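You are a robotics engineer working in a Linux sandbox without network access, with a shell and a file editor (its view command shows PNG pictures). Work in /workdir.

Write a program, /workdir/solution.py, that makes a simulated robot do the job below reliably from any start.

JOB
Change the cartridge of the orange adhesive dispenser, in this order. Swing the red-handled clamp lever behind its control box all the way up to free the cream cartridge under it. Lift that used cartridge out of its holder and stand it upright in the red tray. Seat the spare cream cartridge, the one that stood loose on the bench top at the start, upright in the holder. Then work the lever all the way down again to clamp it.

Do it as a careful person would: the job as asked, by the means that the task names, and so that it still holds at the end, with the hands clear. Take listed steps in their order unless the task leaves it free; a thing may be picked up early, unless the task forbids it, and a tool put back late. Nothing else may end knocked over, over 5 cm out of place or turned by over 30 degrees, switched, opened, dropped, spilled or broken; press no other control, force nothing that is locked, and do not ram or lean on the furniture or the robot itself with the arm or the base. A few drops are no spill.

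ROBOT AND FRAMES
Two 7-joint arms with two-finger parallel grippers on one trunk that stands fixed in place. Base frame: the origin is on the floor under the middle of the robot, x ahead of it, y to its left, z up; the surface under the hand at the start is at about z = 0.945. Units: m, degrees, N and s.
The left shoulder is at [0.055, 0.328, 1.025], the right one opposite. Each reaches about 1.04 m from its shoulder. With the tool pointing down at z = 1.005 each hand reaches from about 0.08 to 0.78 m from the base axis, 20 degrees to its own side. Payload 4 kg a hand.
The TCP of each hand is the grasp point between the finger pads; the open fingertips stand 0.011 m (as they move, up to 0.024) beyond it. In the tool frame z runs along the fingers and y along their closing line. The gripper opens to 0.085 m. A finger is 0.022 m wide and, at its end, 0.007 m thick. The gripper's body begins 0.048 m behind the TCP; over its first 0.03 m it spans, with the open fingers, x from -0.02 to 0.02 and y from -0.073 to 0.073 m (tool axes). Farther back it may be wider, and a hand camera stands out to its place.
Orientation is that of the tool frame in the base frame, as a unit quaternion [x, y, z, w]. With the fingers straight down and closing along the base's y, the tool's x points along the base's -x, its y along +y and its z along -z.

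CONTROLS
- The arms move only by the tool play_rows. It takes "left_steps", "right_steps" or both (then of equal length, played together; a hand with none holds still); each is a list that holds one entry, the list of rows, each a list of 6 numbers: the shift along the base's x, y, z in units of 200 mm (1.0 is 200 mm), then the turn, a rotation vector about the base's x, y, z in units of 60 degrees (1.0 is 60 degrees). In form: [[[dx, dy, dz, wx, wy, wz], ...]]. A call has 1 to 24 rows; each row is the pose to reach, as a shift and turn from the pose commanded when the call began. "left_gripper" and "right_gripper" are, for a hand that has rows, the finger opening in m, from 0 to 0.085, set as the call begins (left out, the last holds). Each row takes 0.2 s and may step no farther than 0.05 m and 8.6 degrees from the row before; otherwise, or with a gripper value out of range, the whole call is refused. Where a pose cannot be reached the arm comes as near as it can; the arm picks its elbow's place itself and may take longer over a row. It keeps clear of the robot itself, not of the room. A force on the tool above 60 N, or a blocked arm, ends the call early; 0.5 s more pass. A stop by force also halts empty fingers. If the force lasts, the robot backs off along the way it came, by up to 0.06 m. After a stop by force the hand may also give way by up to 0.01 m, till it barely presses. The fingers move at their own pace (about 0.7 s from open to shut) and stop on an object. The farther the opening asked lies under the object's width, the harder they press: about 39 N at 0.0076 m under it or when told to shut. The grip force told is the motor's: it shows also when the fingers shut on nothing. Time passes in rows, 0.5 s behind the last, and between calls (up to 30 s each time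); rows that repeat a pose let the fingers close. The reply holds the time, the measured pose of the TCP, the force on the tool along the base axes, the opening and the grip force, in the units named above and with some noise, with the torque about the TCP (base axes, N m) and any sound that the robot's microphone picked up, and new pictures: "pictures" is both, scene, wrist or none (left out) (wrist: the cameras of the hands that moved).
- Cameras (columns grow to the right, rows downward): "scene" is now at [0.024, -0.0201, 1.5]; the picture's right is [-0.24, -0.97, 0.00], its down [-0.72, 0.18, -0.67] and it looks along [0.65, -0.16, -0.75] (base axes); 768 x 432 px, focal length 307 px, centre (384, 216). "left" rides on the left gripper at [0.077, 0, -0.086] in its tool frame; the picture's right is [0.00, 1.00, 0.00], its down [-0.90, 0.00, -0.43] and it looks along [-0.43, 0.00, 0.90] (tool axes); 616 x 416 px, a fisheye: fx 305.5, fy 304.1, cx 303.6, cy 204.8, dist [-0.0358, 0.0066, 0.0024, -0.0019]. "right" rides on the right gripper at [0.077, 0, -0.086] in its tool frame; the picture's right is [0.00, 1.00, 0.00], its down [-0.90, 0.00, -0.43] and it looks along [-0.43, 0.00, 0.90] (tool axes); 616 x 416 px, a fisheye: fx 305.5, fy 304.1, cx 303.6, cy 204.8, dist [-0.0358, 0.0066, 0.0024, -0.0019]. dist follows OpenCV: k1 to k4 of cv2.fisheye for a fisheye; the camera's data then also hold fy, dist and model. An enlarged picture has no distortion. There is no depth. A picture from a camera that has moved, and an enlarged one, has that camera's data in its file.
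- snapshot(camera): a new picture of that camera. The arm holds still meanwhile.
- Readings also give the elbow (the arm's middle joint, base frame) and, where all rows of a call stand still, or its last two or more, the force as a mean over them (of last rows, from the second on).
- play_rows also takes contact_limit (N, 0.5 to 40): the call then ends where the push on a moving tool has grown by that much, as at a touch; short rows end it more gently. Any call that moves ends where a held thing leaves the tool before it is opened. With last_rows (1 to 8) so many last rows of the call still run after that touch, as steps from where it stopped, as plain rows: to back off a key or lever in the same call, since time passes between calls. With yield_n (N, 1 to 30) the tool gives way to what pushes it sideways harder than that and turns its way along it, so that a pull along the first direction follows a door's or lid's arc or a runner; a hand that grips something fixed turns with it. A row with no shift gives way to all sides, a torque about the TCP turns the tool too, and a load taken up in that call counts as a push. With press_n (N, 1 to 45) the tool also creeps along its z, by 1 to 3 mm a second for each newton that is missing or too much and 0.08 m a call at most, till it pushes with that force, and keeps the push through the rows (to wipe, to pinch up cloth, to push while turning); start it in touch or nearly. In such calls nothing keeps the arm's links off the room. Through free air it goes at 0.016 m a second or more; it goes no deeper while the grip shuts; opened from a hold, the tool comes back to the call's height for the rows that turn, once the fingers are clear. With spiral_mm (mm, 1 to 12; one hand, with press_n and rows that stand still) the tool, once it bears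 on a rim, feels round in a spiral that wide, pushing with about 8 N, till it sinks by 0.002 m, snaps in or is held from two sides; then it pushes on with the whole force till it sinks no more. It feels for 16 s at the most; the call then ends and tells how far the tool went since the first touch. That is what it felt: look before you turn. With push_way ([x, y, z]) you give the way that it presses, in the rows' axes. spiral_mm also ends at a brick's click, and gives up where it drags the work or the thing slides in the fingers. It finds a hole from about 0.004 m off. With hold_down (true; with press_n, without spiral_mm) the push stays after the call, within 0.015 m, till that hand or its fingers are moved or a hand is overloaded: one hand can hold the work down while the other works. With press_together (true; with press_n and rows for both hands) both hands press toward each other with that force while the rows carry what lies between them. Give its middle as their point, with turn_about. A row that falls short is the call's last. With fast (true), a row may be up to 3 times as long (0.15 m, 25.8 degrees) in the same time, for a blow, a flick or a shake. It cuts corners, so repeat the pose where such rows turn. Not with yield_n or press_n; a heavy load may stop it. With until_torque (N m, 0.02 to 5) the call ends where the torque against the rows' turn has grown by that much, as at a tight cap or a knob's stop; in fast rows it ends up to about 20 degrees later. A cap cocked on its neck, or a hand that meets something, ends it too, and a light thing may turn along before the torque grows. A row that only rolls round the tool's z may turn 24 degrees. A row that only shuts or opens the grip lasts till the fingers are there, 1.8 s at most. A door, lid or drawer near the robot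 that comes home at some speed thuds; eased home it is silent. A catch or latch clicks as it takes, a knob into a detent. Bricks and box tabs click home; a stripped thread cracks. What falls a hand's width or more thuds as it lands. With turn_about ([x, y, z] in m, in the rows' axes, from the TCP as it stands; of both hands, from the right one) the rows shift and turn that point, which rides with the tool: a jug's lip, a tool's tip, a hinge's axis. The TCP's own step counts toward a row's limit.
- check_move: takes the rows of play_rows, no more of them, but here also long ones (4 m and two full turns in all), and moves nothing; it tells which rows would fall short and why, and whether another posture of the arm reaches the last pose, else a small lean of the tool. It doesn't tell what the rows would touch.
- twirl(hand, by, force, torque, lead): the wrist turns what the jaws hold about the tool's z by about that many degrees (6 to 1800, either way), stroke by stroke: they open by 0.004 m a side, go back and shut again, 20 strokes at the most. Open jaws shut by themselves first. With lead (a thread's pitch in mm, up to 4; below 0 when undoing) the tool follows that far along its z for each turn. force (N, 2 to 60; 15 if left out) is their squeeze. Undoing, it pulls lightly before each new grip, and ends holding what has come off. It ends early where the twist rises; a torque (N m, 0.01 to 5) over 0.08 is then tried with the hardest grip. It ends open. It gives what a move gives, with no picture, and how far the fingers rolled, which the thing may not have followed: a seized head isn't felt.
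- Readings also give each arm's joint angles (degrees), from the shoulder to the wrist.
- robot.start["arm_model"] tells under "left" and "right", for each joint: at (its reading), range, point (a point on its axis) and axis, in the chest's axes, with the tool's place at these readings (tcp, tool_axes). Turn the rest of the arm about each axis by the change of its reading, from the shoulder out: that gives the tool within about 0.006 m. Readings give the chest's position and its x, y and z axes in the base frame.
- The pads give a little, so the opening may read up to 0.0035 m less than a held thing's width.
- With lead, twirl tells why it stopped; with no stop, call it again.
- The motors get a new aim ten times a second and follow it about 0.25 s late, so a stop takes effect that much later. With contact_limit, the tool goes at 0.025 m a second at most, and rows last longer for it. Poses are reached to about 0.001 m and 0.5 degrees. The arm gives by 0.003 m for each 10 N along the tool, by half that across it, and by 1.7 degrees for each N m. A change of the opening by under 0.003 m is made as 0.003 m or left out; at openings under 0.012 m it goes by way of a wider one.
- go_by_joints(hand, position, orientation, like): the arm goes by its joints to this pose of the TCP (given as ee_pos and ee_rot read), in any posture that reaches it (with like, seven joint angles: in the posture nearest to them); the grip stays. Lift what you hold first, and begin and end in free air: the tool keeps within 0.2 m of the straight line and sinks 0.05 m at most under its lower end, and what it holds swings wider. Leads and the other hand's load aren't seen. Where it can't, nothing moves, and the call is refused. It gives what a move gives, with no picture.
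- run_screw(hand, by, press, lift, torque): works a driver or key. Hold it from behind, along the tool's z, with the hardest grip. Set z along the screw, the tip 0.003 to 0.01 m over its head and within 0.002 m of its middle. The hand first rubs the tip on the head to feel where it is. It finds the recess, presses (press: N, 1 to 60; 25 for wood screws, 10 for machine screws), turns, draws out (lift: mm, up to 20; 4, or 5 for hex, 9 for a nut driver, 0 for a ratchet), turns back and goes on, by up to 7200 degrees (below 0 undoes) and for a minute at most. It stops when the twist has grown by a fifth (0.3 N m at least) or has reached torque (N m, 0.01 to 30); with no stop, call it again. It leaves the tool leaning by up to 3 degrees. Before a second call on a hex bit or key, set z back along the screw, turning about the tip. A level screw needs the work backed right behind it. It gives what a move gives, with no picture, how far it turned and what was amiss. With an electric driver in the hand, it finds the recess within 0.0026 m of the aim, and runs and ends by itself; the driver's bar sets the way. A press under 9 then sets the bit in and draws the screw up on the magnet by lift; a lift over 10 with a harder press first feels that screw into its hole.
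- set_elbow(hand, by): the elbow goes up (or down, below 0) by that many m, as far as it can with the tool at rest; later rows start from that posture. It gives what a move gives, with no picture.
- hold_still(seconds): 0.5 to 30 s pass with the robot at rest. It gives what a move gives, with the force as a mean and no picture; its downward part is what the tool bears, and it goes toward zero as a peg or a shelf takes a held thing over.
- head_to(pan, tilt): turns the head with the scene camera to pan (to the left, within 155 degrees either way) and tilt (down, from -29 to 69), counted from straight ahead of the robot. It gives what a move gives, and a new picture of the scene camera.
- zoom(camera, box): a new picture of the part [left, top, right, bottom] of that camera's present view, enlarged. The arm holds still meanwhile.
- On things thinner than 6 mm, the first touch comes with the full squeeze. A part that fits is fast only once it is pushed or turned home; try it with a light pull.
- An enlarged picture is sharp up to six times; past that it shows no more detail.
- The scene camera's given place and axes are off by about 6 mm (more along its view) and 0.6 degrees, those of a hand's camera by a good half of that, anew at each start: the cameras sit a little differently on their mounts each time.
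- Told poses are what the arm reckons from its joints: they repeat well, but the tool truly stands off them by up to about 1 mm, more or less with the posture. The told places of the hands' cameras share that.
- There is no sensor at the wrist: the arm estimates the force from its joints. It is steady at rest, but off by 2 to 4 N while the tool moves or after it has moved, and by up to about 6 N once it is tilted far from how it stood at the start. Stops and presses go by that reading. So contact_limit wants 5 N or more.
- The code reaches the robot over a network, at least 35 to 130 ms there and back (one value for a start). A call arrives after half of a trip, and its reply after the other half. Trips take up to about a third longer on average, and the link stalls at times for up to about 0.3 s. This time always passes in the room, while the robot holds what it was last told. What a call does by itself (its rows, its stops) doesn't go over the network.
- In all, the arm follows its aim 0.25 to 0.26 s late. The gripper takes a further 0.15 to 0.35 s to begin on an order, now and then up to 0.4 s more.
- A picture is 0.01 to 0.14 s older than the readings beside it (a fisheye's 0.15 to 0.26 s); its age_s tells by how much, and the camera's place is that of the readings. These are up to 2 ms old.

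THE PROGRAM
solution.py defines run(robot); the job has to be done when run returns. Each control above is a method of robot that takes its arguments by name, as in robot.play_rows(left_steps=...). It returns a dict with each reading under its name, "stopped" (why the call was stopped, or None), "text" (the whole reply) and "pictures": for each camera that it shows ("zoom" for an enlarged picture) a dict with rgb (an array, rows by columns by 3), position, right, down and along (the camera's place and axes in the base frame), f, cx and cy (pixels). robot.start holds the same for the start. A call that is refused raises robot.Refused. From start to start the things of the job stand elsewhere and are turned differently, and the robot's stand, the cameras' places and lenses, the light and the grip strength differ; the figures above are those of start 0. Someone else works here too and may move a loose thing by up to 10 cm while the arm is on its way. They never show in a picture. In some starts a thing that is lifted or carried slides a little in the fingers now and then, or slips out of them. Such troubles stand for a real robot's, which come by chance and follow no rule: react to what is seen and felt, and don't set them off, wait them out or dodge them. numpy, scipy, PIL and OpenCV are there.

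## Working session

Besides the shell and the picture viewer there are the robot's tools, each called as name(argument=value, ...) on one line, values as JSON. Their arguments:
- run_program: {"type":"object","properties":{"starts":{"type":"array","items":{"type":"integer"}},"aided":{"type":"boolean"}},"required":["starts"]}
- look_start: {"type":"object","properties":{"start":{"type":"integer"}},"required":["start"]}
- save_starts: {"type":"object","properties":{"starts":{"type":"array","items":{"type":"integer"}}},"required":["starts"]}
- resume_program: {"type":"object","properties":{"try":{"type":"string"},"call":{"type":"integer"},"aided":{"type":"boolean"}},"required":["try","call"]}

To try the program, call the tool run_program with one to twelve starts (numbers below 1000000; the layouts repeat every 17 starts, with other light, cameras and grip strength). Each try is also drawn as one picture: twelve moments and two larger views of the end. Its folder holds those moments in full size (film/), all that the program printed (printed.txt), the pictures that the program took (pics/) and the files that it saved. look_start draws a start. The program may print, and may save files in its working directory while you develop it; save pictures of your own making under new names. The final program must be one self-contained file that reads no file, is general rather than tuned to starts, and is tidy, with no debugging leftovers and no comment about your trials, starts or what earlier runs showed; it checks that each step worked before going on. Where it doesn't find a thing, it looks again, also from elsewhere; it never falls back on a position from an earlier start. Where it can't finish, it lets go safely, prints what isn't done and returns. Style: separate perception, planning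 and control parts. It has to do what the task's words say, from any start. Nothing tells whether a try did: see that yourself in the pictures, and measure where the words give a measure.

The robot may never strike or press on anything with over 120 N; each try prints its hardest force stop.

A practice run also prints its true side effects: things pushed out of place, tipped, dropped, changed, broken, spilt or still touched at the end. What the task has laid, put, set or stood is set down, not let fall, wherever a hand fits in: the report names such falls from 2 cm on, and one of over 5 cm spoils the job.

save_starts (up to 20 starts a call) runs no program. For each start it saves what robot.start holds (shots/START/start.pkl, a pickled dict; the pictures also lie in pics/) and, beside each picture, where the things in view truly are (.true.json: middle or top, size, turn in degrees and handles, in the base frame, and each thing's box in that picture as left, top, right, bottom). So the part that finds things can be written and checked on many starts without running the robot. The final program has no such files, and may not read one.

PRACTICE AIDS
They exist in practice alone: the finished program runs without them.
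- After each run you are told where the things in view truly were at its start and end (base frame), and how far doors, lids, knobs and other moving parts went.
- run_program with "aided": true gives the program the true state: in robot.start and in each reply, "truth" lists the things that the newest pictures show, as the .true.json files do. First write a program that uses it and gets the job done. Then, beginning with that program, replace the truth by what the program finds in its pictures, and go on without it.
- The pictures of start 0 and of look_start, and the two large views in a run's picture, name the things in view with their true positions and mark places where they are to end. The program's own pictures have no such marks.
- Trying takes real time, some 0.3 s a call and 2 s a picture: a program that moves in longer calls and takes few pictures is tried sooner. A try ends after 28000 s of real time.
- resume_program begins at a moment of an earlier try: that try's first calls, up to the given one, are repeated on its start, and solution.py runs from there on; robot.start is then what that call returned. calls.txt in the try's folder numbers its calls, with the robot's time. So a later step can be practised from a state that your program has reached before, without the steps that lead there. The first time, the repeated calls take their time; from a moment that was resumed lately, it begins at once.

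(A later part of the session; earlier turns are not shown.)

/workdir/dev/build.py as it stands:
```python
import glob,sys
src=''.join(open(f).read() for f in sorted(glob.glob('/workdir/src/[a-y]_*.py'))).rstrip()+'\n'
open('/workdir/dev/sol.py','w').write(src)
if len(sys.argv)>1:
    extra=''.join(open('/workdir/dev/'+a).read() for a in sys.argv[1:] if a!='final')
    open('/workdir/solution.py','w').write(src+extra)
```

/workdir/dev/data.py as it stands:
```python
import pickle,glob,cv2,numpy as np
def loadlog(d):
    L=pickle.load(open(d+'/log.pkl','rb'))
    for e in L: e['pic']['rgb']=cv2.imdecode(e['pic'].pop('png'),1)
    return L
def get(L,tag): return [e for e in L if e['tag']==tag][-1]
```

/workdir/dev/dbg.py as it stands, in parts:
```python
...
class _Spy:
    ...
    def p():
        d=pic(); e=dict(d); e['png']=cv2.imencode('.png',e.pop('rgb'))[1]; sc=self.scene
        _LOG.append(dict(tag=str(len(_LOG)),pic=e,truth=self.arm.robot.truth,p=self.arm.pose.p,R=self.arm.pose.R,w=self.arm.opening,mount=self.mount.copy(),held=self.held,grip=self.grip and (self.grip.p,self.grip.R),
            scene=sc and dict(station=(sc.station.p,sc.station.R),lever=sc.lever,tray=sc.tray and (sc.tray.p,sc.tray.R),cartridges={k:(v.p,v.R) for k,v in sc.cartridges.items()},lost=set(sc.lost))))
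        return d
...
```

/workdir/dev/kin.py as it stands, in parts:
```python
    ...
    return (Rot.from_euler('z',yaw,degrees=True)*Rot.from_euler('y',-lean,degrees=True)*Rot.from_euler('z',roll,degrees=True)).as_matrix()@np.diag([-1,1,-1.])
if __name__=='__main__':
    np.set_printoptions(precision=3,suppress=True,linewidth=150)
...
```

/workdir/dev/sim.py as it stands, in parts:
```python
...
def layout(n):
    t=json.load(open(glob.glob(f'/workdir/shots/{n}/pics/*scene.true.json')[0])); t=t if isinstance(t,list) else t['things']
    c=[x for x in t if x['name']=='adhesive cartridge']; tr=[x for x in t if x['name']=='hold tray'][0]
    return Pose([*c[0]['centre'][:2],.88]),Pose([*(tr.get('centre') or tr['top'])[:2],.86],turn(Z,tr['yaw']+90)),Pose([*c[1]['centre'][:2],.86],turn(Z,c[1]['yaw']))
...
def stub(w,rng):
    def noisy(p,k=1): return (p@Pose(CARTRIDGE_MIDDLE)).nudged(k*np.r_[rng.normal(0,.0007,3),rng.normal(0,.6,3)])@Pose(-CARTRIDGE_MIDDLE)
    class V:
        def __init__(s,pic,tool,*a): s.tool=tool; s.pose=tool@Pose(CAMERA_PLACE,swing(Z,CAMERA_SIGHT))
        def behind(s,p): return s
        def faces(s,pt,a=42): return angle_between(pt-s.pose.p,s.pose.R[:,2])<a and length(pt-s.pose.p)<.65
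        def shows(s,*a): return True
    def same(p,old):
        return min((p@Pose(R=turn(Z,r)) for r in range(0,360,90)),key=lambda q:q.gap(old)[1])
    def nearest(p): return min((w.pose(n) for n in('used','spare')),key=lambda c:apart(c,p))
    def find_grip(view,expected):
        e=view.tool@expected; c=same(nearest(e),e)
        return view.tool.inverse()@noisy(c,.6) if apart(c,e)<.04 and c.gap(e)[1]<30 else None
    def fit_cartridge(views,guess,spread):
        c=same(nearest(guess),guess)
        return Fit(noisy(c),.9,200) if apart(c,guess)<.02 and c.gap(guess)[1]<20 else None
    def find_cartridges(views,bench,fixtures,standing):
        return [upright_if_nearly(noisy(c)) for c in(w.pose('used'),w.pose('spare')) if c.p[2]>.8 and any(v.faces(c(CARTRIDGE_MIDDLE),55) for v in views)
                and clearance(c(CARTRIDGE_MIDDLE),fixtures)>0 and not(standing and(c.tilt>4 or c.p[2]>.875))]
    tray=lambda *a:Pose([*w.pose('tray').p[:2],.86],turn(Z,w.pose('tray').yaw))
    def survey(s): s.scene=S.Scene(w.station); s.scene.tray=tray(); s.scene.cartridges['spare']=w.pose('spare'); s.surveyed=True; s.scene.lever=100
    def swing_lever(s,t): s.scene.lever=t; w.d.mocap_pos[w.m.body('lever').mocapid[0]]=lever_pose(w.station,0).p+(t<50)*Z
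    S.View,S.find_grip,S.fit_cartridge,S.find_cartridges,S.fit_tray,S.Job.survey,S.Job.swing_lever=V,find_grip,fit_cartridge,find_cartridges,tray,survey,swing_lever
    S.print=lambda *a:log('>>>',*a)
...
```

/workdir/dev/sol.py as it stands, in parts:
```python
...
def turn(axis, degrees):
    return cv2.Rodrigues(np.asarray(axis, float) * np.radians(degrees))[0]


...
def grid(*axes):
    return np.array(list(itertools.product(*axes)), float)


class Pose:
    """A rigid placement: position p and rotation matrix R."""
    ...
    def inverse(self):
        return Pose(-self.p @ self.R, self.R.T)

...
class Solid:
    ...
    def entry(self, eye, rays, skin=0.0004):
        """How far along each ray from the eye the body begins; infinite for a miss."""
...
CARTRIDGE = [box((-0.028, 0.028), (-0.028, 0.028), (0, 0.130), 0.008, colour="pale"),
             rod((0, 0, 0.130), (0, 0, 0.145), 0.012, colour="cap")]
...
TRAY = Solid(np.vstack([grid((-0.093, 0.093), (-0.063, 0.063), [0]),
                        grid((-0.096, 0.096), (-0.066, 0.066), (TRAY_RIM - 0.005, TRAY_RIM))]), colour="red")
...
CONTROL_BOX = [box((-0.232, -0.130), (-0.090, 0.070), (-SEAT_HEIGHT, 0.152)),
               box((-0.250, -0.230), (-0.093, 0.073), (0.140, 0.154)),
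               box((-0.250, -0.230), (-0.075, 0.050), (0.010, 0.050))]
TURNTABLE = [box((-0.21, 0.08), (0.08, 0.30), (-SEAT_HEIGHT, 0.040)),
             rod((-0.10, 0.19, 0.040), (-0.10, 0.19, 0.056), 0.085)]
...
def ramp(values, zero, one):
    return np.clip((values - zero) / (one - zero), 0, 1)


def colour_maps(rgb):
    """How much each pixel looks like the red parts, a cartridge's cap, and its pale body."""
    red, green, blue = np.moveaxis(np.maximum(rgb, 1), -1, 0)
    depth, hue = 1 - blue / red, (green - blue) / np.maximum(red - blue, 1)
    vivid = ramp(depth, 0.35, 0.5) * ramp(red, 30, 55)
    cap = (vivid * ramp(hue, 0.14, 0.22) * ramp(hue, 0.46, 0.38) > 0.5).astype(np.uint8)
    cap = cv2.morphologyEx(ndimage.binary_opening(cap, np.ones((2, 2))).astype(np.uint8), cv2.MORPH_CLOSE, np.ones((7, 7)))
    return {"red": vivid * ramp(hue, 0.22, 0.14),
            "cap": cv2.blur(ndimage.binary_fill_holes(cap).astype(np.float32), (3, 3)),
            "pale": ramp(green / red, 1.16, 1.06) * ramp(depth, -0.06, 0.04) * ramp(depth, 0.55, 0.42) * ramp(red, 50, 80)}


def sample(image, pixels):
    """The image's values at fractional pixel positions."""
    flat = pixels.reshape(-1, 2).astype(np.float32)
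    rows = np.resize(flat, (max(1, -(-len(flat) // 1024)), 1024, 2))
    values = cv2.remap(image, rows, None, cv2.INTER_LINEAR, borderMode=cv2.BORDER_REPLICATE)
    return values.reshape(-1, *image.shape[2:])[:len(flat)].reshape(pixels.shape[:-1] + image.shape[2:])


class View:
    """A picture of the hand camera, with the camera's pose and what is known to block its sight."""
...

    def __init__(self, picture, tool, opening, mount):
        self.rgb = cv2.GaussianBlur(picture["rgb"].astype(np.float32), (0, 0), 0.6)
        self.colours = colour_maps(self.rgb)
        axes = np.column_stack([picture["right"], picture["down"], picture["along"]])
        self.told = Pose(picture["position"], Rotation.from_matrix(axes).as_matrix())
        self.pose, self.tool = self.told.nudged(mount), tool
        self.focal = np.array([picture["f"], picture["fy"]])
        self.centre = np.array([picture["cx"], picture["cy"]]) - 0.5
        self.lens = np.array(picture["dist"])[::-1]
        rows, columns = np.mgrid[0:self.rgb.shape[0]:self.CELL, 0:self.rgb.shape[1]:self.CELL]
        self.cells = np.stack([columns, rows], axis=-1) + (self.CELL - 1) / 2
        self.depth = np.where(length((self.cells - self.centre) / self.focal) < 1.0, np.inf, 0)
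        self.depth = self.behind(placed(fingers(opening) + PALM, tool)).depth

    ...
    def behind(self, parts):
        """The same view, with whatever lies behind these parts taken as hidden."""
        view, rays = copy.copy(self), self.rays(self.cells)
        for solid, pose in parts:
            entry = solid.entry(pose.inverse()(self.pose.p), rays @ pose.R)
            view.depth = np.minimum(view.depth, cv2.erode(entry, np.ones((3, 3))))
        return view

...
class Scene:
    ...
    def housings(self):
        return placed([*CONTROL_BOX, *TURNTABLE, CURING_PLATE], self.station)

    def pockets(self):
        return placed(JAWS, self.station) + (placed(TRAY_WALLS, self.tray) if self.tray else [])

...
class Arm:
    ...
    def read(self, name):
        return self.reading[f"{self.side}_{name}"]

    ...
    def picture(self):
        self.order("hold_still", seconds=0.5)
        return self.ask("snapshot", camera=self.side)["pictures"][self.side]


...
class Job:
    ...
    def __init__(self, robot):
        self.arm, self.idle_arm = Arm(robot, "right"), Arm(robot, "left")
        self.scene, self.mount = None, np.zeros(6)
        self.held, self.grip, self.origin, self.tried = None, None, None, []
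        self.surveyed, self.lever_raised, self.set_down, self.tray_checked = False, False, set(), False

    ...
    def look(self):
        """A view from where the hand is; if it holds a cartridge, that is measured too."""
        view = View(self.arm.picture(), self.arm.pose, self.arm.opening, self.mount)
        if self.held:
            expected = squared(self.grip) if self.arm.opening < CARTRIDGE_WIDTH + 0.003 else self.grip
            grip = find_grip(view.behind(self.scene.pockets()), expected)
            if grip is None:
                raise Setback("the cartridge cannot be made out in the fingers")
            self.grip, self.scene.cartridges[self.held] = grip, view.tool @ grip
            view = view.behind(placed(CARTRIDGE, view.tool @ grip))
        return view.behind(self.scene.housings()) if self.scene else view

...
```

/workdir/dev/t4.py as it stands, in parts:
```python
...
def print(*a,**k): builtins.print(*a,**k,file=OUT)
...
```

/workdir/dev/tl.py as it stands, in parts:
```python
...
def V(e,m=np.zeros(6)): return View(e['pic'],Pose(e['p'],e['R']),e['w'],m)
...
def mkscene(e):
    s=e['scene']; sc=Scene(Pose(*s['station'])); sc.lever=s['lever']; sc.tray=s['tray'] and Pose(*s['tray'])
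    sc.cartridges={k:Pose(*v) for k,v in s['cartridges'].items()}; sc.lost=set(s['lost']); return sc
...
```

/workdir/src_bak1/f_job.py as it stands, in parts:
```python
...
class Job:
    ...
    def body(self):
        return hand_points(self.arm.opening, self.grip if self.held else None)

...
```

save_starts(starts=[220,221,222,223,224,225,226,227,228,229,230,231,232,233,234,235,236,237,238,239])

```text
shots/220: start.pkl, pics/000_scene.true.json, pics/000_right.true.json, pics/000_left.true.json
shots/221: start.pkl, pics/000_scene.true.json, pics/000_right.true.json, pics/000_left.true.json
shots/222: start.pkl, pics/000_scene.true.json, pics/000_right.true.json, pics/000_left.true.json
shots/223: start.pkl, pics/000_scene.true.json, pics/000_right.true.json, pics/000_left.true.json
shots/224: start.pkl, pics/000_scene.true.json, pics/000_right.true.json, pics/000_left.true.json
shots/225: start.pkl, pics/000_scene.true.json, pics/000_right.true.json, pics/000_left.true.json
shots/226: start.pkl, pics/000_scene.true.json, pics/000_right.true.json, pics/000_left.true.json
shots/227: start.pkl, pics/000_scene.true.json, pics/000_right.true.json, pics/000_left.true.json
shots/228: start.pkl, pics/000_scene.true.json, pics/000_right.true.json, pics/000_left.true.json
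shots/229: start.pkl, pics/000_scene.true.json, pics/000_right.true.json, pics/000_left.true.json
shots/230: start.pkl, pics/000_scene.true.json, pics/000_right.true.json, pics/000_left.true.json
shots/231: start.pkl, pics/000_scene.true.json, pics/000_right.true.json, pics/000_left.true.json
shots/232: start.pkl, pics/000_scene.true.json, pics/000_right.true.json, pics/000_left.true.json
shots/233: start.pkl, pics/000_scene.true.json, pics/000_right.true.json, pics/000_left.true.json
shots/234: start.pkl, pics/000_scene.true.json, pics/000_right.true.json, pics/000_left.true.json
shots/235: start.pkl, pics/000_scene.true.json, pics/000_right.true.json, pics/000_left.true.json
shots/236: start.pkl, pics/000_scene.true.json, pics/000_right.true.json, pics/000_left.true.json
shots/237: start.pkl, pics/000_scene.true.json, pics/000_right.true.json, pics/000_left.true.json
shots/238: start.pkl, pics/000_scene.true.json, pics/000_right.true.json, pics/000_left.true.json
shots/239: start.pkl, pics/000_scene.true.json, pics/000_right.true.json, pics/000_left.true.json
```

save_starts(starts=[240,241,242,243,244,245,246,247,248,249,250,251,252,253,254,255,256,257,258,259])

```text
shots/240: start.pkl, pics/000_scene.true.json, pics/000_right.true.json, pics/000_left.true.json
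shots/241: start.pkl, pics/000_scene.true.json, pics/000_right.true.json, pics/000_left.true.json
shots/242: start.pkl, pics/000_scene.true.json, pics/000_right.true.json, pics/000_left.true.json
shots/243: start.pkl, pics/000_scene.true.json, pics/000_right.true.json, pics/000_left.true.json
shots/244: start.pkl, pics/000_scene.true.json, pics/000_right.true.json, pics/000_left.true.json
shots/245: start.pkl, pics/000_scene.true.json, pics/000_right.true.json, pics/000_left.true.json
shots/246: start.pkl, pics/000_scene.true.json, pics/000_right.true.json, pics/000_left.true.json
shots/247: start.pkl, pics/000_scene.true.json, pics/000_right.true.json, pics/000_left.true.json
shots/248: start.pkl, pics/000_scene.true.json, pics/000_right.true.json, pics/000_left.true.json
shots/249: start.pkl, pics/000_scene.true.json, pics/000_right.true.json, pics/000_left.true.json
shots/250: start.pkl, pics/000_scene.true.json, pics/000_right.true.json, pics/000_left.true.json
shots/251: start.pkl, pics/000_scene.true.json, pics/000_right.true.json, pics/000_left.true.json
shots/252: start.pkl, pics/000_scene.true.json, pics/000_right.true.json, pics/000_left.true.json
shots/253: start.pkl, pics/000_scene.true.json, pics/000_right.true.json, pics/000_left.true.json
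shots/254: start.pkl, pics/000_scene.true.json, pics/000_right.true.json, pics/000_left.true.json
shots/255: start.pkl, pics/000_scene.true.json, pics/000_right.true.json, pics/000_left.true.json
shots/256: start.pkl, pics/000_scene.true.json, pics/000_right.true.json, pics/000_left.true.json
shots/257: start.pkl, pics/000_scene.true.json, pics/000_right.true.json, pics/000_left.true.json
shots/258: start.pkl, pics/000_scene.true.json, pics/000_right.true.json, pics/000_left.true.json
shots/259: start.pkl, pics/000_scene.true.json, pics/000_right.true.json, pics/000_left.true.json
```

save_starts(starts=[260,261,262,263,264,265,266,267,268,269,270,271,272,273,274,275,276,277,278,105])

```text
shots/260: start.pkl, pics/000_scene.true.json, pics/000_right.true.json, pics/000_left.true.json
shots/261: start.pkl, pics/000_scene.true.json, pics/000_right.true.json, pics/000_left.true.json
shots/262: start.pkl, pics/000_scene.true.json, pics/000_right.true.json, pics/000_left.true.json
shots/263: start.pkl, pics/000_scene.true.json, pics/000_right.true.json, pics/000_left.true.json
shots/264: start.pkl, pics/000_scene.true.json, pics/000_right.true.json, pics/000_left.true.json
shots/265: start.pkl, pics/000_scene.true.json, pics/000_right.true.json, pics/000_left.true.json
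shots/266: start.pkl, pics/000_scene.true.json, pics/000_right.true.json, pics/000_left.true.json
shots/267: start.pkl, pics/000_scene.true.json, pics/000_right.true.json, pics/000_left.true.json
shots/268: start.pkl, pics/000_scene.true.json, pics/000_right.true.json, pics/000_left.true.json
shots/269: start.pkl, pics/000_scene.true.json, pics/000_right.true.json, pics/000_left.true.json
shots/270: start.pkl, pics/000_scene.true.json, pics/000_right.true.json, pics/000_left.true.json
shots/271: start.pkl, pics/000_scene.true.json, pics/000_right.true.json, pics/000_left.true.json
shots/272: start.pkl, pics/000_scene.true.json, pics/000_right.true.json, pics/000_left.true.json
shots/273: start.pkl, pics/000_scene.true.json, pics/000_right.true.json, pics/000_left.true.json
shots/274: start.pkl, pics/000_scene.true.json, pics/000_right.true.json, pics/000_left.true.json
shots/275: start.pkl, pics/000_scene.true.json, pics/000_right.true.json, pics/000_left.true.json
shots/276: start.pkl, pics/000_scene.true.json, pics/000_right.true.json, pics/000_left.true.json
shots/277: start.pkl, pics/000_scene.true.json, pics/000_right.true.json, pics/000_left.true.json
shots/278: start.pkl, pics/000_scene.true.json, pics/000_right.true.json, pics/000_left.true.json
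shots/105: start.pkl, pics/000_scene.true.json, pics/000_right.true.json, pics/000_left.true.json
```

```bash
cd /workdir/dev; cat > t7.py <<'EOF'
import glob,cv2,numpy as np
S=[105]+list(range(200,279))
ims=[]
for s in S[:64]:
    im=cv2.imread(f'/workdir/shots/{s}/pics/000_right.png')
    im=cv2.resize(im,(185,125),interpolation=cv2.INTER_AREA); cv2.putText(im,str(s),(2,120),0,0.4,(0,255,255),1); ims.append(im)
cv2.imwrite('/tmp/a.png',np.vstack([np.hstack(ims[i:i+8]) for i in range(0,64,8)]))
EOF
python t7.py
```

```text
(no output)
```

View /tmp/a.png

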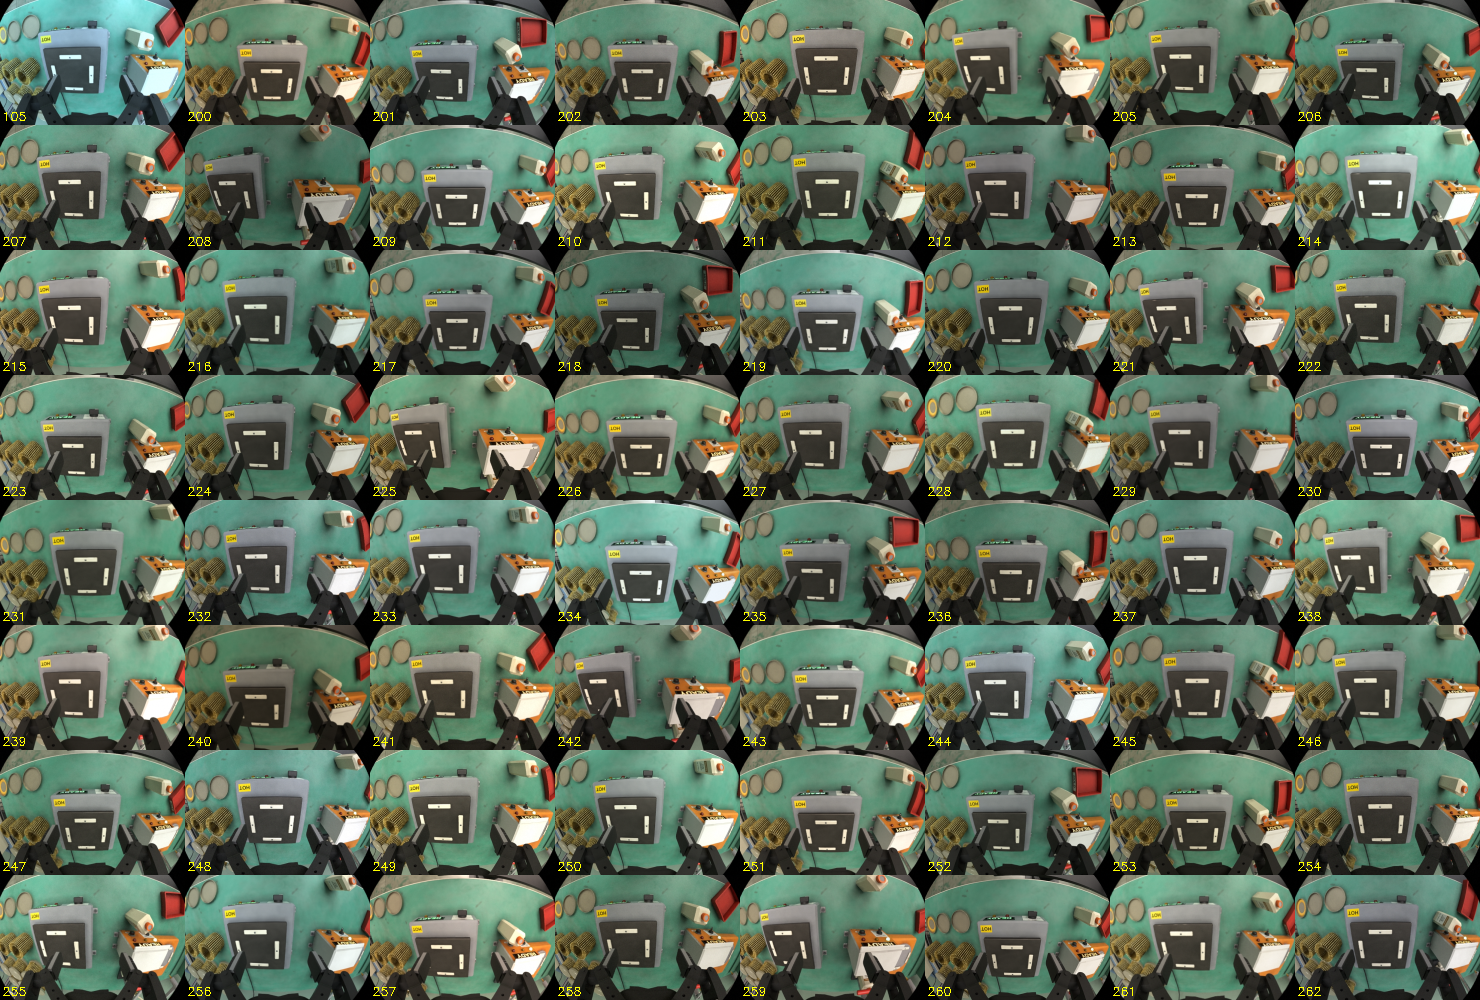

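```bash
cd /workdir/dev; cat > t8.py <<'EOF'
from sol import *
import glob,json,pickle,os
np.set_printoptions(precision=3,suppress=True,linewidth=170)
rows=[]
for d in sorted(glob.glob('/workdir/shots/*')):
    st=pickle.load(open(d+'/start.pkl','rb')); pic=st['pictures']['right']
    t=json.load(open(d+'/pics/000_right.true.json')); t=t if isinstance(t,list) else t['things']
    c=[x for x in t if x['name']=='adhesive cartridge' and x['centre'][2]<0.94]
    if not c: continue
    pose=Pose([*c[0]['centre'][:2],.86],turn(Z,c[0]['yaw']))
    tool=Pose(st['right_ee_pos'],Rotation.from_quat(st['right_ee_rot']).as_matrix())
    v=View(pic,tool,.085,np.zeros(6)); rgb=v.rgb
    rays=v.rays(np.stack(np.mgrid[0:416,0:616][::-1],-1))
    e=[s.entry(pose.inverse()(v.pose.p),rays@pose.R) for s in CARTRIDGE]
    capm=np.isfinite(e[1]); body=ndimage.binary_erosion(np.isfinite(e[0])&~ndimage.binary_dilation(capm,iterations=5),iterations=5)
    if body.sum()<100 or capm.sum()<100: continue
    B=rgb[body]; B=B[B.sum(1)>np.percentile(B.sum(1),30)]; Cc=rgb[ndimage.binary_dilation(capm,iterations=3)]; r=Cc[:,0]/(Cc[:,2]+1); Cc=Cc[r>np.percentile(r,85)]
    px=rgb.reshape(-1,3); mat=px[(px[:,1]>1.25*px[:,0])&(px[:,1]>60)]
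    g=px[(px.max(1)<1.3*px.min(1))&(px.min(1)>60)&(px.max(1)<235)]
    hand=rgb[380:410,250:370].reshape(-1,3)
    w=px[(px.max(1)<245)]; w=w[w.min(1)>np.percentile(w.min(1),98)]
    rows.append((int(d.split('/')[-1]),np.median(B,0),np.median(Cc,0),np.median(mat,0),np.median(g,0),hand.mean(0),np.median(w,0),px[px.sum(1)>20].mean(0)))
pickle.dump(rows,open('cols.pkl','wb'))
ids=np.array([r[0] for r in rows]); A=np.array([r[1:] for r in rows]); print(len(rows))
def feats(c): return np.column_stack([c[:,1]/c[:,0],1-c[:,2]/c[:,0],(c[:,1]-c[:,2])/(c[:,0]-c[:,2])])
for k,n in [(None,'none'),(2,'mat'),(3,'grey'),(4,'hand'),(5,'white'),(6,'mean')]:
    gain=np.ones((len(A),3)) if k is None else np.median(A[:,k],0)/A[:,k]
    b,c=feats(A[:,0]*gain),feats(A[:,1]*gain)
    print(n,'ref',None if k is None else np.median(A[:,k],0),'\n  body g/r',np.percentile(b[:,0],[0,5,50,95,100]),'depth',np.percentile(b[:,1],[0,5,50,95,100]),'R',np.percentile((A[:,0]*gain)[:,0],[0,50,100]),'\n  cap depth',np.percentile(c[:,1],[0,5,50,95,100]),'hue',np.percentile(c[:,2],[0,5,50,95,100]))
print(A[ids==105][0])
EOF
python t8.py
```

```text
97
none ref None 
  body g/r [0.895 0.946 1.019 1.141 1.184] depth [-0.15   0.045  0.196  0.276  0.326] R [ 79.718 132.443 225.409] 
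  cap depth [0.615 0.738 0.8   0.842 0.878] hue [0.295 0.312 0.329 0.364 0.437]
mat ref [ 89.856 139.858 114.988] 
  body g/r [0.935 0.958 1.016 1.115 1.146] depth [0.07  0.135 0.2   0.237 0.253] R [ 89.253 126.255 216.34 ] 
  cap depth [0.704 0.757 0.804 0.837 0.857] hue [0.298 0.316 0.333 0.363 0.43 ]
grey ref [124.342 131.133 118.092] 
  body g/r [0.872 0.958 1.026 1.132 1.167] depth [-0.015  0.089  0.176  0.259  0.298] R [ 84.854 127.092 213.811] 
  cap depth [0.66  0.748 0.8   0.836 0.866] hue [0.307 0.315 0.335 0.357 0.45 ]
hand ref [50.848 66.77  57.931] 
  body g/r [0.881 0.915 1.095 1.371 1.457] depth [-0.155 -0.075  0.124  0.242  0.251] R [ 44.483 134.477 320.221] 
  cap depth [0.615 0.695 0.782 0.828 0.862] hue [0.267 0.291 0.34  0.494 0.613]
white ref [221.836 217.84  203.942] 
  body g/r [0.928 0.944 1.005 1.111 1.159] depth [0.026 0.102 0.192 0.25  0.271] R [ 80.078 132.256 262.599] 
  cap depth [0.7   0.748 0.801 0.836 0.86 ] hue [0.291 0.309 0.326 0.349 0.438]
mean ref [ 94.657 110.855  92.254] 
  body g/r [0.93  0.973 1.025 1.11  1.138] depth [0.083 0.122 0.192 0.235 0.256] R [ 85.008 126.384 208.026] 
  cap depth [0.707 0.759 0.801 0.833 0.856] hue [0.297 0.312 0.333 0.36  0.45 ]
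[[206.365 242.385 237.353]
 [159.932 101.94   61.623]
 [ 98.161 176.652 172.579]
 [120.012 140.919 129.107]
 [ 35.959  46.785  49.316]
 [174.331 206.153 206.148]
 [102.358 142.411 139.082]]
```

```bash
cd /workdir/dev; cat > t9.py <<'EOF'
from tl import *
import json,os
import matplotlib; matplotlib.use('Agg'); import matplotlib.pyplot as plt
def truth(n):
    t=json.load(open(glob.glob(f'/workdir/shots/{n%17}/pics/*scene.true.json')[0])); t=t if isinstance(t,list) else t['things']
    c=[x for x in t if x['name']=='adhesive cartridge']; tr=[x for x in t if x['name']=='hold tray'][0]
    return Pose([*c[0]['centre'][:2],.88]),Pose([*(tr.get('centre') or tr['top'])[:2],.86],turn(Z,tr['yaw']+90)),Pose([*c[1]['centre'][:2],.86],turn(Z,c[1]['yaw']))
if __name__=='__main__':
  fig,ax=plt.subplots(3,4,figsize=(16,10))
  for a,run in zip(ax.ravel(),sorted(glob.glob('/workdir/runs/014_*'))):
    n=int(run.split('start')[1]); st,tr,sp=truth(n); L=loadlog(run); mats=[]
    for e in L:
        px=e['pic']['rgb'].reshape(-1,3).astype(float); mats.append(np.median(px[(px[:,1]>1.3*px[:,0])&(px[:,1]>60)],0))
    mats=np.array(mats); print(n,np.median(mats,0),'g/r',np.percentile(mats[:,1]/mats[:,0],[0,50,100]).round(2),'b/g',np.percentile(mats[:,2]/mats[:,1],[0,50,100]).round(2),'G',np.percentile(mats[:,1],[0,50,100]))
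    g=np.array([90,140,115])/np.median(mats[:3],0); g/=g[1]
    for e in L[:5]:
        v=V(e); rays=v.rays(np.stack(np.mgrid[0:416,0:616][::-1],-1)); rgb=v.rgb*g
        for so,p,col,k in[(TURNTABLE[0],st,'orange',12),(CONTROL_BOX[0],st,'orange',12),(TRAY,tr,'r',12),(CARTRIDGE[1],sp,'g',1)]:
            m=np.isfinite(so.entry(p.inverse()(v.pose.p),rays@p.R)); P=rgb[m][::k]; P=P[P[:,2]<.5*P[:,0]]
            a.plot(P[:,0],(P[:,1]-P[:,2])/(P[:,0]-P[:,2]),'.',ms=1.5,color=col,zorder=3 if col=='g' else 1)
    a.set_title(n); a.set_xlim(0,290); a.set_ylim(-.1,.8); a.grid()
  plt.tight_layout(); plt.savefig('/tmp/a.png',dpi=80)
EOF
python t9.py
```

```text
Traceback (most recent call last):
  File "/workdir/dev/t9.py", line 3, in <module>
    import matplotlib; matplotlib.use('Agg'); import matplotlib.pyplot as plt
    ^^^^^^^^^^^^^^^^^
ModuleNotFoundError: No module named 'matplotlib'
```

View /tmp/a.png

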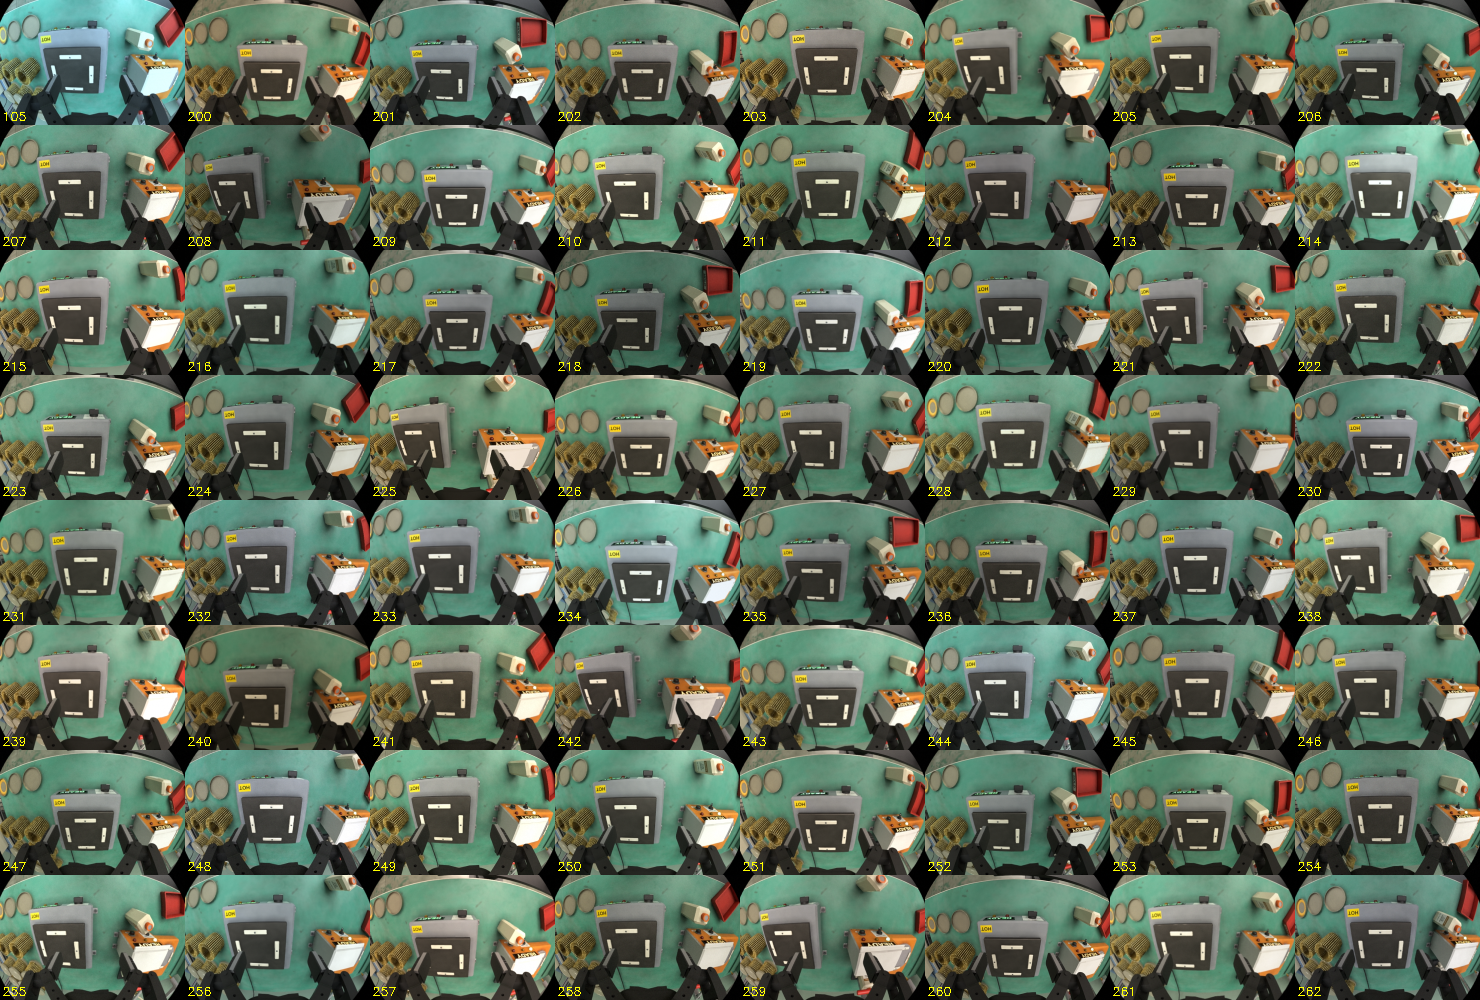

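```bash
cd /workdir/dev; cat > t9.py <<'EOF'
from tl import *
import json,os
def truth(n):
    t=json.load(open(glob.glob(f'/workdir/shots/{n%17}/pics/*scene.true.json')[0])); t=t if isinstance(t,list) else t['things']
    c=[x for x in t if x['name']=='adhesive cartridge']; tr=[x for x in t if x['name']=='hold tray'][0]
    return Pose([*c[0]['centre'][:2],.88]),Pose([*(tr.get('centre') or tr['top'])[:2],.86],turn(Z,tr['yaw']+90)),Pose([*c[1]['centre'][:2],.86],turn(Z,c[1]['yaw']))
if __name__=='__main__':
  np.set_printoptions(precision=2)
  for run in sorted(glob.glob('/workdir/runs/01[34]_*')):
    n=int(run.split('start')[1]); st,tr,sp=truth(n); L=loadlog(run); mats=[]
    for e in L:
        px=e['pic']['rgb'].reshape(-1,3).astype(float); mats.append(np.median(px[(px[:,1]>1.3*px[:,0])&(px[:,1]>60)],0))
    mats=np.array(mats); print(n,np.median(mats,0),'g/r',np.percentile(mats[:,1]/mats[:,0],[0,50,100]).round(2),'b/g',np.percentile(mats[:,2]/mats[:,1],[0,50,100]).round(2),'G',np.percentile(mats[:,1],[0,100]).round(),end=' ')
    g=np.array([90,140,115])/np.median(mats[:3],0); g/=g[1]; D={}
    for e in L[:5]:
        v=V(e); rays=v.rays(np.stack(np.mgrid[0:416,0:616][::-1],-1)); rgb=v.rgb*g
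        for so,p,col in[(TURNTABLE[0],st,'or'),(TRAY,tr,'r'),(CARTRIDGE[1],sp,'cap')]:
            m=np.isfinite(so.entry(p.inverse()(v.pose.p),rays@p.R)); P=rgb[m]; P=P[(P[:,2]<.5*P[:,0])&(P[:,0]>50)]
            D.setdefault(col,[]).extend((P[:,1]-P[:,2])/(P[:,0]-P[:,2]))
    print(*[f'{k} {np.percentile(v,[10,50,90])}' for k,v in D.items() if len(v)])
EOF
python t9.py
```

```text
56 [ 74.  127.5 106. ] g/r [1.52 1.71 1.77] b/g [0.81 0.83 0.86] G [ 93. 150.] or [0.41 0.43 0.45] r [0.06 0.07 0.09] cap [0.3  0.32 0.35]
57 [106.  163.  133.5] g/r [1.38 1.55 1.7 ] b/g [0.75 0.81 0.84] G [112. 198.] or [0.42 0.46 0.54] r [0.07 0.07 0.09] cap [0.31 0.34 0.36]
58 [ 75. 119.  97.] g/r [1.5  1.64 1.72] b/g [0.79 0.81 0.82] G [101. 145.] or [0.41 0.44 0.46] r [0.06 0.07 0.07] cap [0.31 0.33 0.34]
59 [ 74. 121.  96.] g/r [1.5  1.64 1.76] b/g [0.78 0.79 0.82] G [ 98. 151.] or [0.42 0.44 0.46] r [0.06 0.07 0.1 ] cap [0.31 0.33 0.36]
60 [ 74. 116.  93.] g/r [1.48 1.57 1.66] b/g [0.78 0.79 0.8 ] G [ 95. 145.] or [0.42 0.44 0.46] r [0.06 0.07 0.1 ] cap [0.31 0.33 0.36]
100 [ 74. 122. 100.] g/r [1.61 1.67 1.72] b/g [0.81 0.82 0.82] G [103. 151.] or [0.43 0.45 0.47] r [0.06 0.07 0.08] cap [0.32 0.33 0.37]
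101 [ 72.  113.5  86. ] g/r [1.52 1.57 1.62] b/g [0.75 0.76 0.77] G [102. 143.] or [0.43 0.46 0.48] r [0.07 0.08 0.13] cap [0.3  0.33 0.36]
102 [ 62. 107.  92.] g/r [1.63 1.69 1.82] b/g [0.85 0.86 0.87] G [ 94. 130.] or [0.4  0.42 0.44] r [0.05 0.06 0.07] cap [0.29 0.31 0.33]
103 [ 76. 124. 101.] g/r [1.55 1.64 1.71] b/g [0.8  0.82 0.83] G [106. 150.] or [0.43 0.45 0.47] r [0.06 0.07 0.1 ] cap [0.32 0.34 0.37]
104 [ 74.5 121.   95. ] g/r [1.59 1.63 1.67] b/g [0.78 0.78 0.79] G [106. 139.] or [0.42 0.45 0.47] r [0.06 0.07 0.08] cap [0.32 0.33 0.35]
105 [ 93.5 173.  169.5] g/r [1.77 1.89 1.94] b/g [0.97 0.98 0.99] G [164. 181.] or [0.5  0.54 0.57] r [0.07 0.09 0.11] cap [0.37 0.4  0.45]
106 [ 79. 138. 117.] g/r [1.68 1.75 1.8 ] b/g [0.84 0.85 0.86] G [119. 156.] or [0.41 0.44 0.46] r [0.06 0.07 0.08] cap [0.31 0.32 0.35]
107 [ 82.5 135.5 113.5] g/r [1.6  1.64 1.69] b/g [0.83 0.84 0.85] G [112. 156.] or [0.42 0.45 0.46] r [0.06 0.06 0.09] cap [0.31 0.33 0.36]
108 [ 68.  111.5  92.5] g/r [1.52 1.62 1.68] b/g [0.83 0.83 0.85] G [ 98. 139.] or [0.42 0.44 0.46] r [0.06 0.07 0.08] cap [0.3  0.32 0.33]
109 [ 69. 120.  98.] g/r [1.64 1.71 1.79] b/g [0.81 0.82 0.85] G [ 94. 147.] or [0.42 0.45 0.48] r [0.06 0.07 0.08] cap [0.32 0.34 0.37]
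110 [ 79.  125.5 102. ] g/r [1.52 1.58 1.62] b/g [0.81 0.82 0.82] G [104. 155.] or [0.41 0.43 0.46] r [0.06 0.07 0.12] cap [0.31 0.33 0.37]
111 [ 88.5 139.5 112. ] g/r [1.52 1.55 1.61] b/g [0.8  0.8  0.81] G [109. 153.] or [0.42 0.44 0.46] r [0.07 0.07 0.09] cap [0.32 0.33 0.35]
```

```bash
cd /workdir; python - <<'EOF'
def sub(f,a,b):
    s=open(f).read(); assert s.count(a)==1,(f,a,s.count(a)); open(f,'w').write(s.replace(a,b))
P,J='src/c_perception.py','src/f_job.py'
s=open(P).read()
a=s.index('def colour_maps(rgb):'); b=s.index('def sample(image')
s=s[:a]+'''class Palette:
    """Tells colours apart under the present light and colour cast, gauged on the green mat and the orange housing."""

    MAT, HOUSING_HUE = np.array([88, 140, 115]), 0.445

    def __init__(self, rgb):
        pixels = cv2.blur(rgb.astype(np.float32), (3, 3)).reshape(-1, 3)
        mat = pixels[(pixels[:, 1] > 1.25 * pixels[:, 0]) & (pixels[:, 1] > 40)]
        self.gains = self.MAT / np.median(mat, axis=0) if len(mat) > 2000 else np.ones(3)
        red, _, depth, hue = self.shades(pixels)
        housing = hue[(red > 80) & (depth > 0.6) & (hue > 0.3) & (hue < 0.62)]
        self.hue_scale = self.HOUSING_HUE / np.median(housing) if len(housing) > 300 else 1.0

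    def shades(self, rgb):
        """Balanced red and green, the depth of warm colours, and their hue from 0 (red) to 1 (yellow)."""
        red, green, blue = np.moveaxis(np.maximum(rgb * self.gains, 1).astype(np.float32), -1, 0)
        return red, green, 1 - blue / red, (green - blue) / np.maximum(red - blue, 1)

    def maps(self, rgb):
        """How much each pixel looks like the red parts, a cartridge's cap, and its pale body."""
        red, green, depth, hue = self.shades(rgb)
        hue, vivid = hue * np.float32(self.hue_scale), ramp(depth, 0.35, 0.5) * ramp(red, 30, 55)
        cap = ndimage.binary_opening(vivid * ramp(hue, 0.14, 0.22) * ramp(hue, 0.46, 0.38) > 0.5, np.ones((2, 2)))
        cap = ndimage.binary_fill_holes(cv2.morphologyEx(cap.astype(np.uint8), cv2.MORPH_CLOSE, np.ones((7, 7))))
        pale = ramp(green / red, 1.22, 1.12) * ramp(depth, -0.04, 0.06) * ramp(depth, 0.55, 0.42) * ramp(red, 50, 80)
        return {"red": vivid * ramp(hue, 0.22, 0.14), "cap": cv2.blur(cap.astype(np.float32), (3, 3)), "pale": pale}


'''+s[b:]
open(P,'w').write(s)
sub(P,"def __init__(self, picture, tool, opening, mount):","def __init__(self, picture, tool, opening, mount, palette):")
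sub(P,"self.colours = colour_maps(self.rgb)","self.colours = palette.maps(self.rgb)")
sub(J,"view = View(self.arm.picture(), self.arm.pose, self.arm.opening, self.mount)","""picture = self.arm.picture()
        self.palette = self.palette or Palette(picture["rgb"])
        view = View(picture, self.arm.pose, self.arm.opening, self.mount, self.palette)""")
sub(J,"self.scene, self.mount = None, np.zeros(6)","self.scene, self.mount, self.palette = None, np.zeros(6), None")
EOF
cd dev; cp sol.py sol_old.py; python build.py
sed -i 's/^def V(e,m=np.zeros(6)): .*/def V(e,m=np.zeros(6),pal=None): return View(e["pic"],Pose(e["p"],e["R"]),e["w"],m,pal or Palette(e["pic"]["rgb"]))/' tl.py
sed -i 's/S.View,S.find_grip,/S.Palette=lambda x:1; S.View,S.find_grip,/; s/return {.pictures.:{camera:None}}/return {"pictures":{camera:{"rgb":None}}}/' sim.py
cat > t10.py <<'EOF'
from t9 import *
import sol_old
np.set_printoptions(precision=2)
for run in sorted(glob.glob('/workdir/runs/01[34]_*')):
    n=int(run.split('start')[1]); st,tr,sp=truth(n); L=loadlog(run); pal=Palette(L[0]['pic']['rgb']); R=[]
    for e in L:
        if not e['scene'] or e['scene']['lost']: continue
        sc=mkscene(e); v=V(e,e['mount'],pal); old=sol_old.colour_maps(v.rgb); px=np.stack(np.mgrid[0:416:2,0:616:2][::-1],-1); rays=v.rays(px); vh=v.behind(sc.housings()+sc.pockets())
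        allm=np.zeros(rays.shape[:2],bool); vis=allm.copy(); cap=allm.copy()
        for nm,p in sc.cartridges.items():
            if nm==e['held']: p=v.tool@Pose(*e['grip'])
            en=[s.entry(p.inverse()(v.pose.p),rays@p.R) for s in CARTRIDGE]; allm|=np.isfinite(en[0])
            d=cv2.resize(vh.depth.astype(np.float32).clip(0,9),rays.shape[1::-1],interpolation=cv2.INTER_NEAREST)
            vis|=(en[0]<d)&(en[0]<en[1]); 
            if nm!='used' or sc.lever>50: cap|=(en[1]<d)&(en[1]<en[0])
        vis=ndimage.binary_erosion(vis,iterations=2); cap=ndimage.binary_erosion(cap,iterations=1); out=~ndimage.binary_dilation(allm,iterations=5)
        if vis.sum()>100: R.append([m[k][::2,::2][w].mean() if w.sum()>10 else np.nan for k,w in(('pale',vis),('pale',out),('cap',cap),('cap',out)) for m in(old,v.colours)])
    R=np.array(R); print(n,pal.gains,round(float(pal.hue_scale),2),'| mean',np.nanmean(R,0)*[1,1,1,1,1,1,100,100],'min',np.nanmin(R,0)[[0,1,4,5]])
EOF
python t10.py
```

```text
56 [1.1  1.06 1.05] 0.93 | mean [0.93 0.94 0.17 0.24 0.86 0.88 0.37 1.28] min [0.64 0.64 0.16 0.17]
57 [0.88 0.9  0.92] 0.88 | mean [0.96 0.91 0.28 0.23 0.85 0.91 0.67 4.27] min [0.74 0.45 0.04 0.09]
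58 [1.18 1.17 1.19] 0.96 | mean [0.93 0.95 0.23 0.26 0.91 0.95 0.91 1.97] min [0.78 0.76 0.12 0.13]
59 [1.3  1.28 1.33] 0.96 | mean [0.94 0.96 0.21 0.27 0.93 0.96 0.38 1.33] min [0.7  0.75 0.18 0.19]
60 [1.2  1.24 1.28] 0.95 | mean [0.93 0.94 0.28 0.26 0.96 0.96 1.43 2.07] min [0.76 0.75 0.17 0.16]
100 [1.11 1.09 1.09] 0.95 | mean [0.92 0.92 0.14 0.18 0.83 0.88 0.64 1.65] min [0.7  0.7  0.11 0.12]
101 [1.08 1.14 1.22] 0.92 | mean [0.93 0.93 0.27 0.2  0.81 0.85 0.83 1.96] min [0.81 0.79 0.16 0.17]
102 [1.42 1.36 1.3 ] 0.99 | mean [0.88 0.94 0.13 0.29 0.89 0.93 0.85 1.98] min [0.57 0.73 0.11 0.12]
103 [1.08 1.07 1.08] 0.92 | mean [0.94 0.94 0.18 0.21 0.84 0.86 0.49 2.55] min [0.73 0.69 0.   0.  ]
104 [1.09 1.08 1.13] 0.94 | mean [0.9  0.9  0.2  0.22 0.88 0.91 0.39 1.62] min [0.79 0.74 0.12 0.13]/workdir/dev/t10.py:13: RuntimeWarning: overflow encountered in cast
  d=cv2.resize(vh.depth.astype(np.float32).clip(0,9),rays.shape[1::-1],interpolation=cv2.INTER_NEAREST)
/workdir/dev/t10.py:18: RuntimeWarning: Mean of empty slice
  R=np.array(R); print(n,pal.gains,round(float(pal.hue_scale),2),'| mean',np.nanmean(R,0)*[1,1,1,1,1,1,100,100],'min',np.nanmin(R,0)[[0,1,4,5]])
Traceback (most recent call last):
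  File "/workdir/dev/t10.py", line 18, in <module>
    R=np.array(R); print(n,pal.gains,round(float(pal.hue_scale),2),'| mean',np.nanmean(R,0)*[1,1,1,1,1,1,100,100],'min',np.nanmin(R,0)[[0,1,4,5]])
                                                                            ~~~~~~~~~~~~~~~^~~~~~~~~~~~~~~~~~~~~~
TypeError: can't multiply sequence by non-int of type 'numpy.float64'
```

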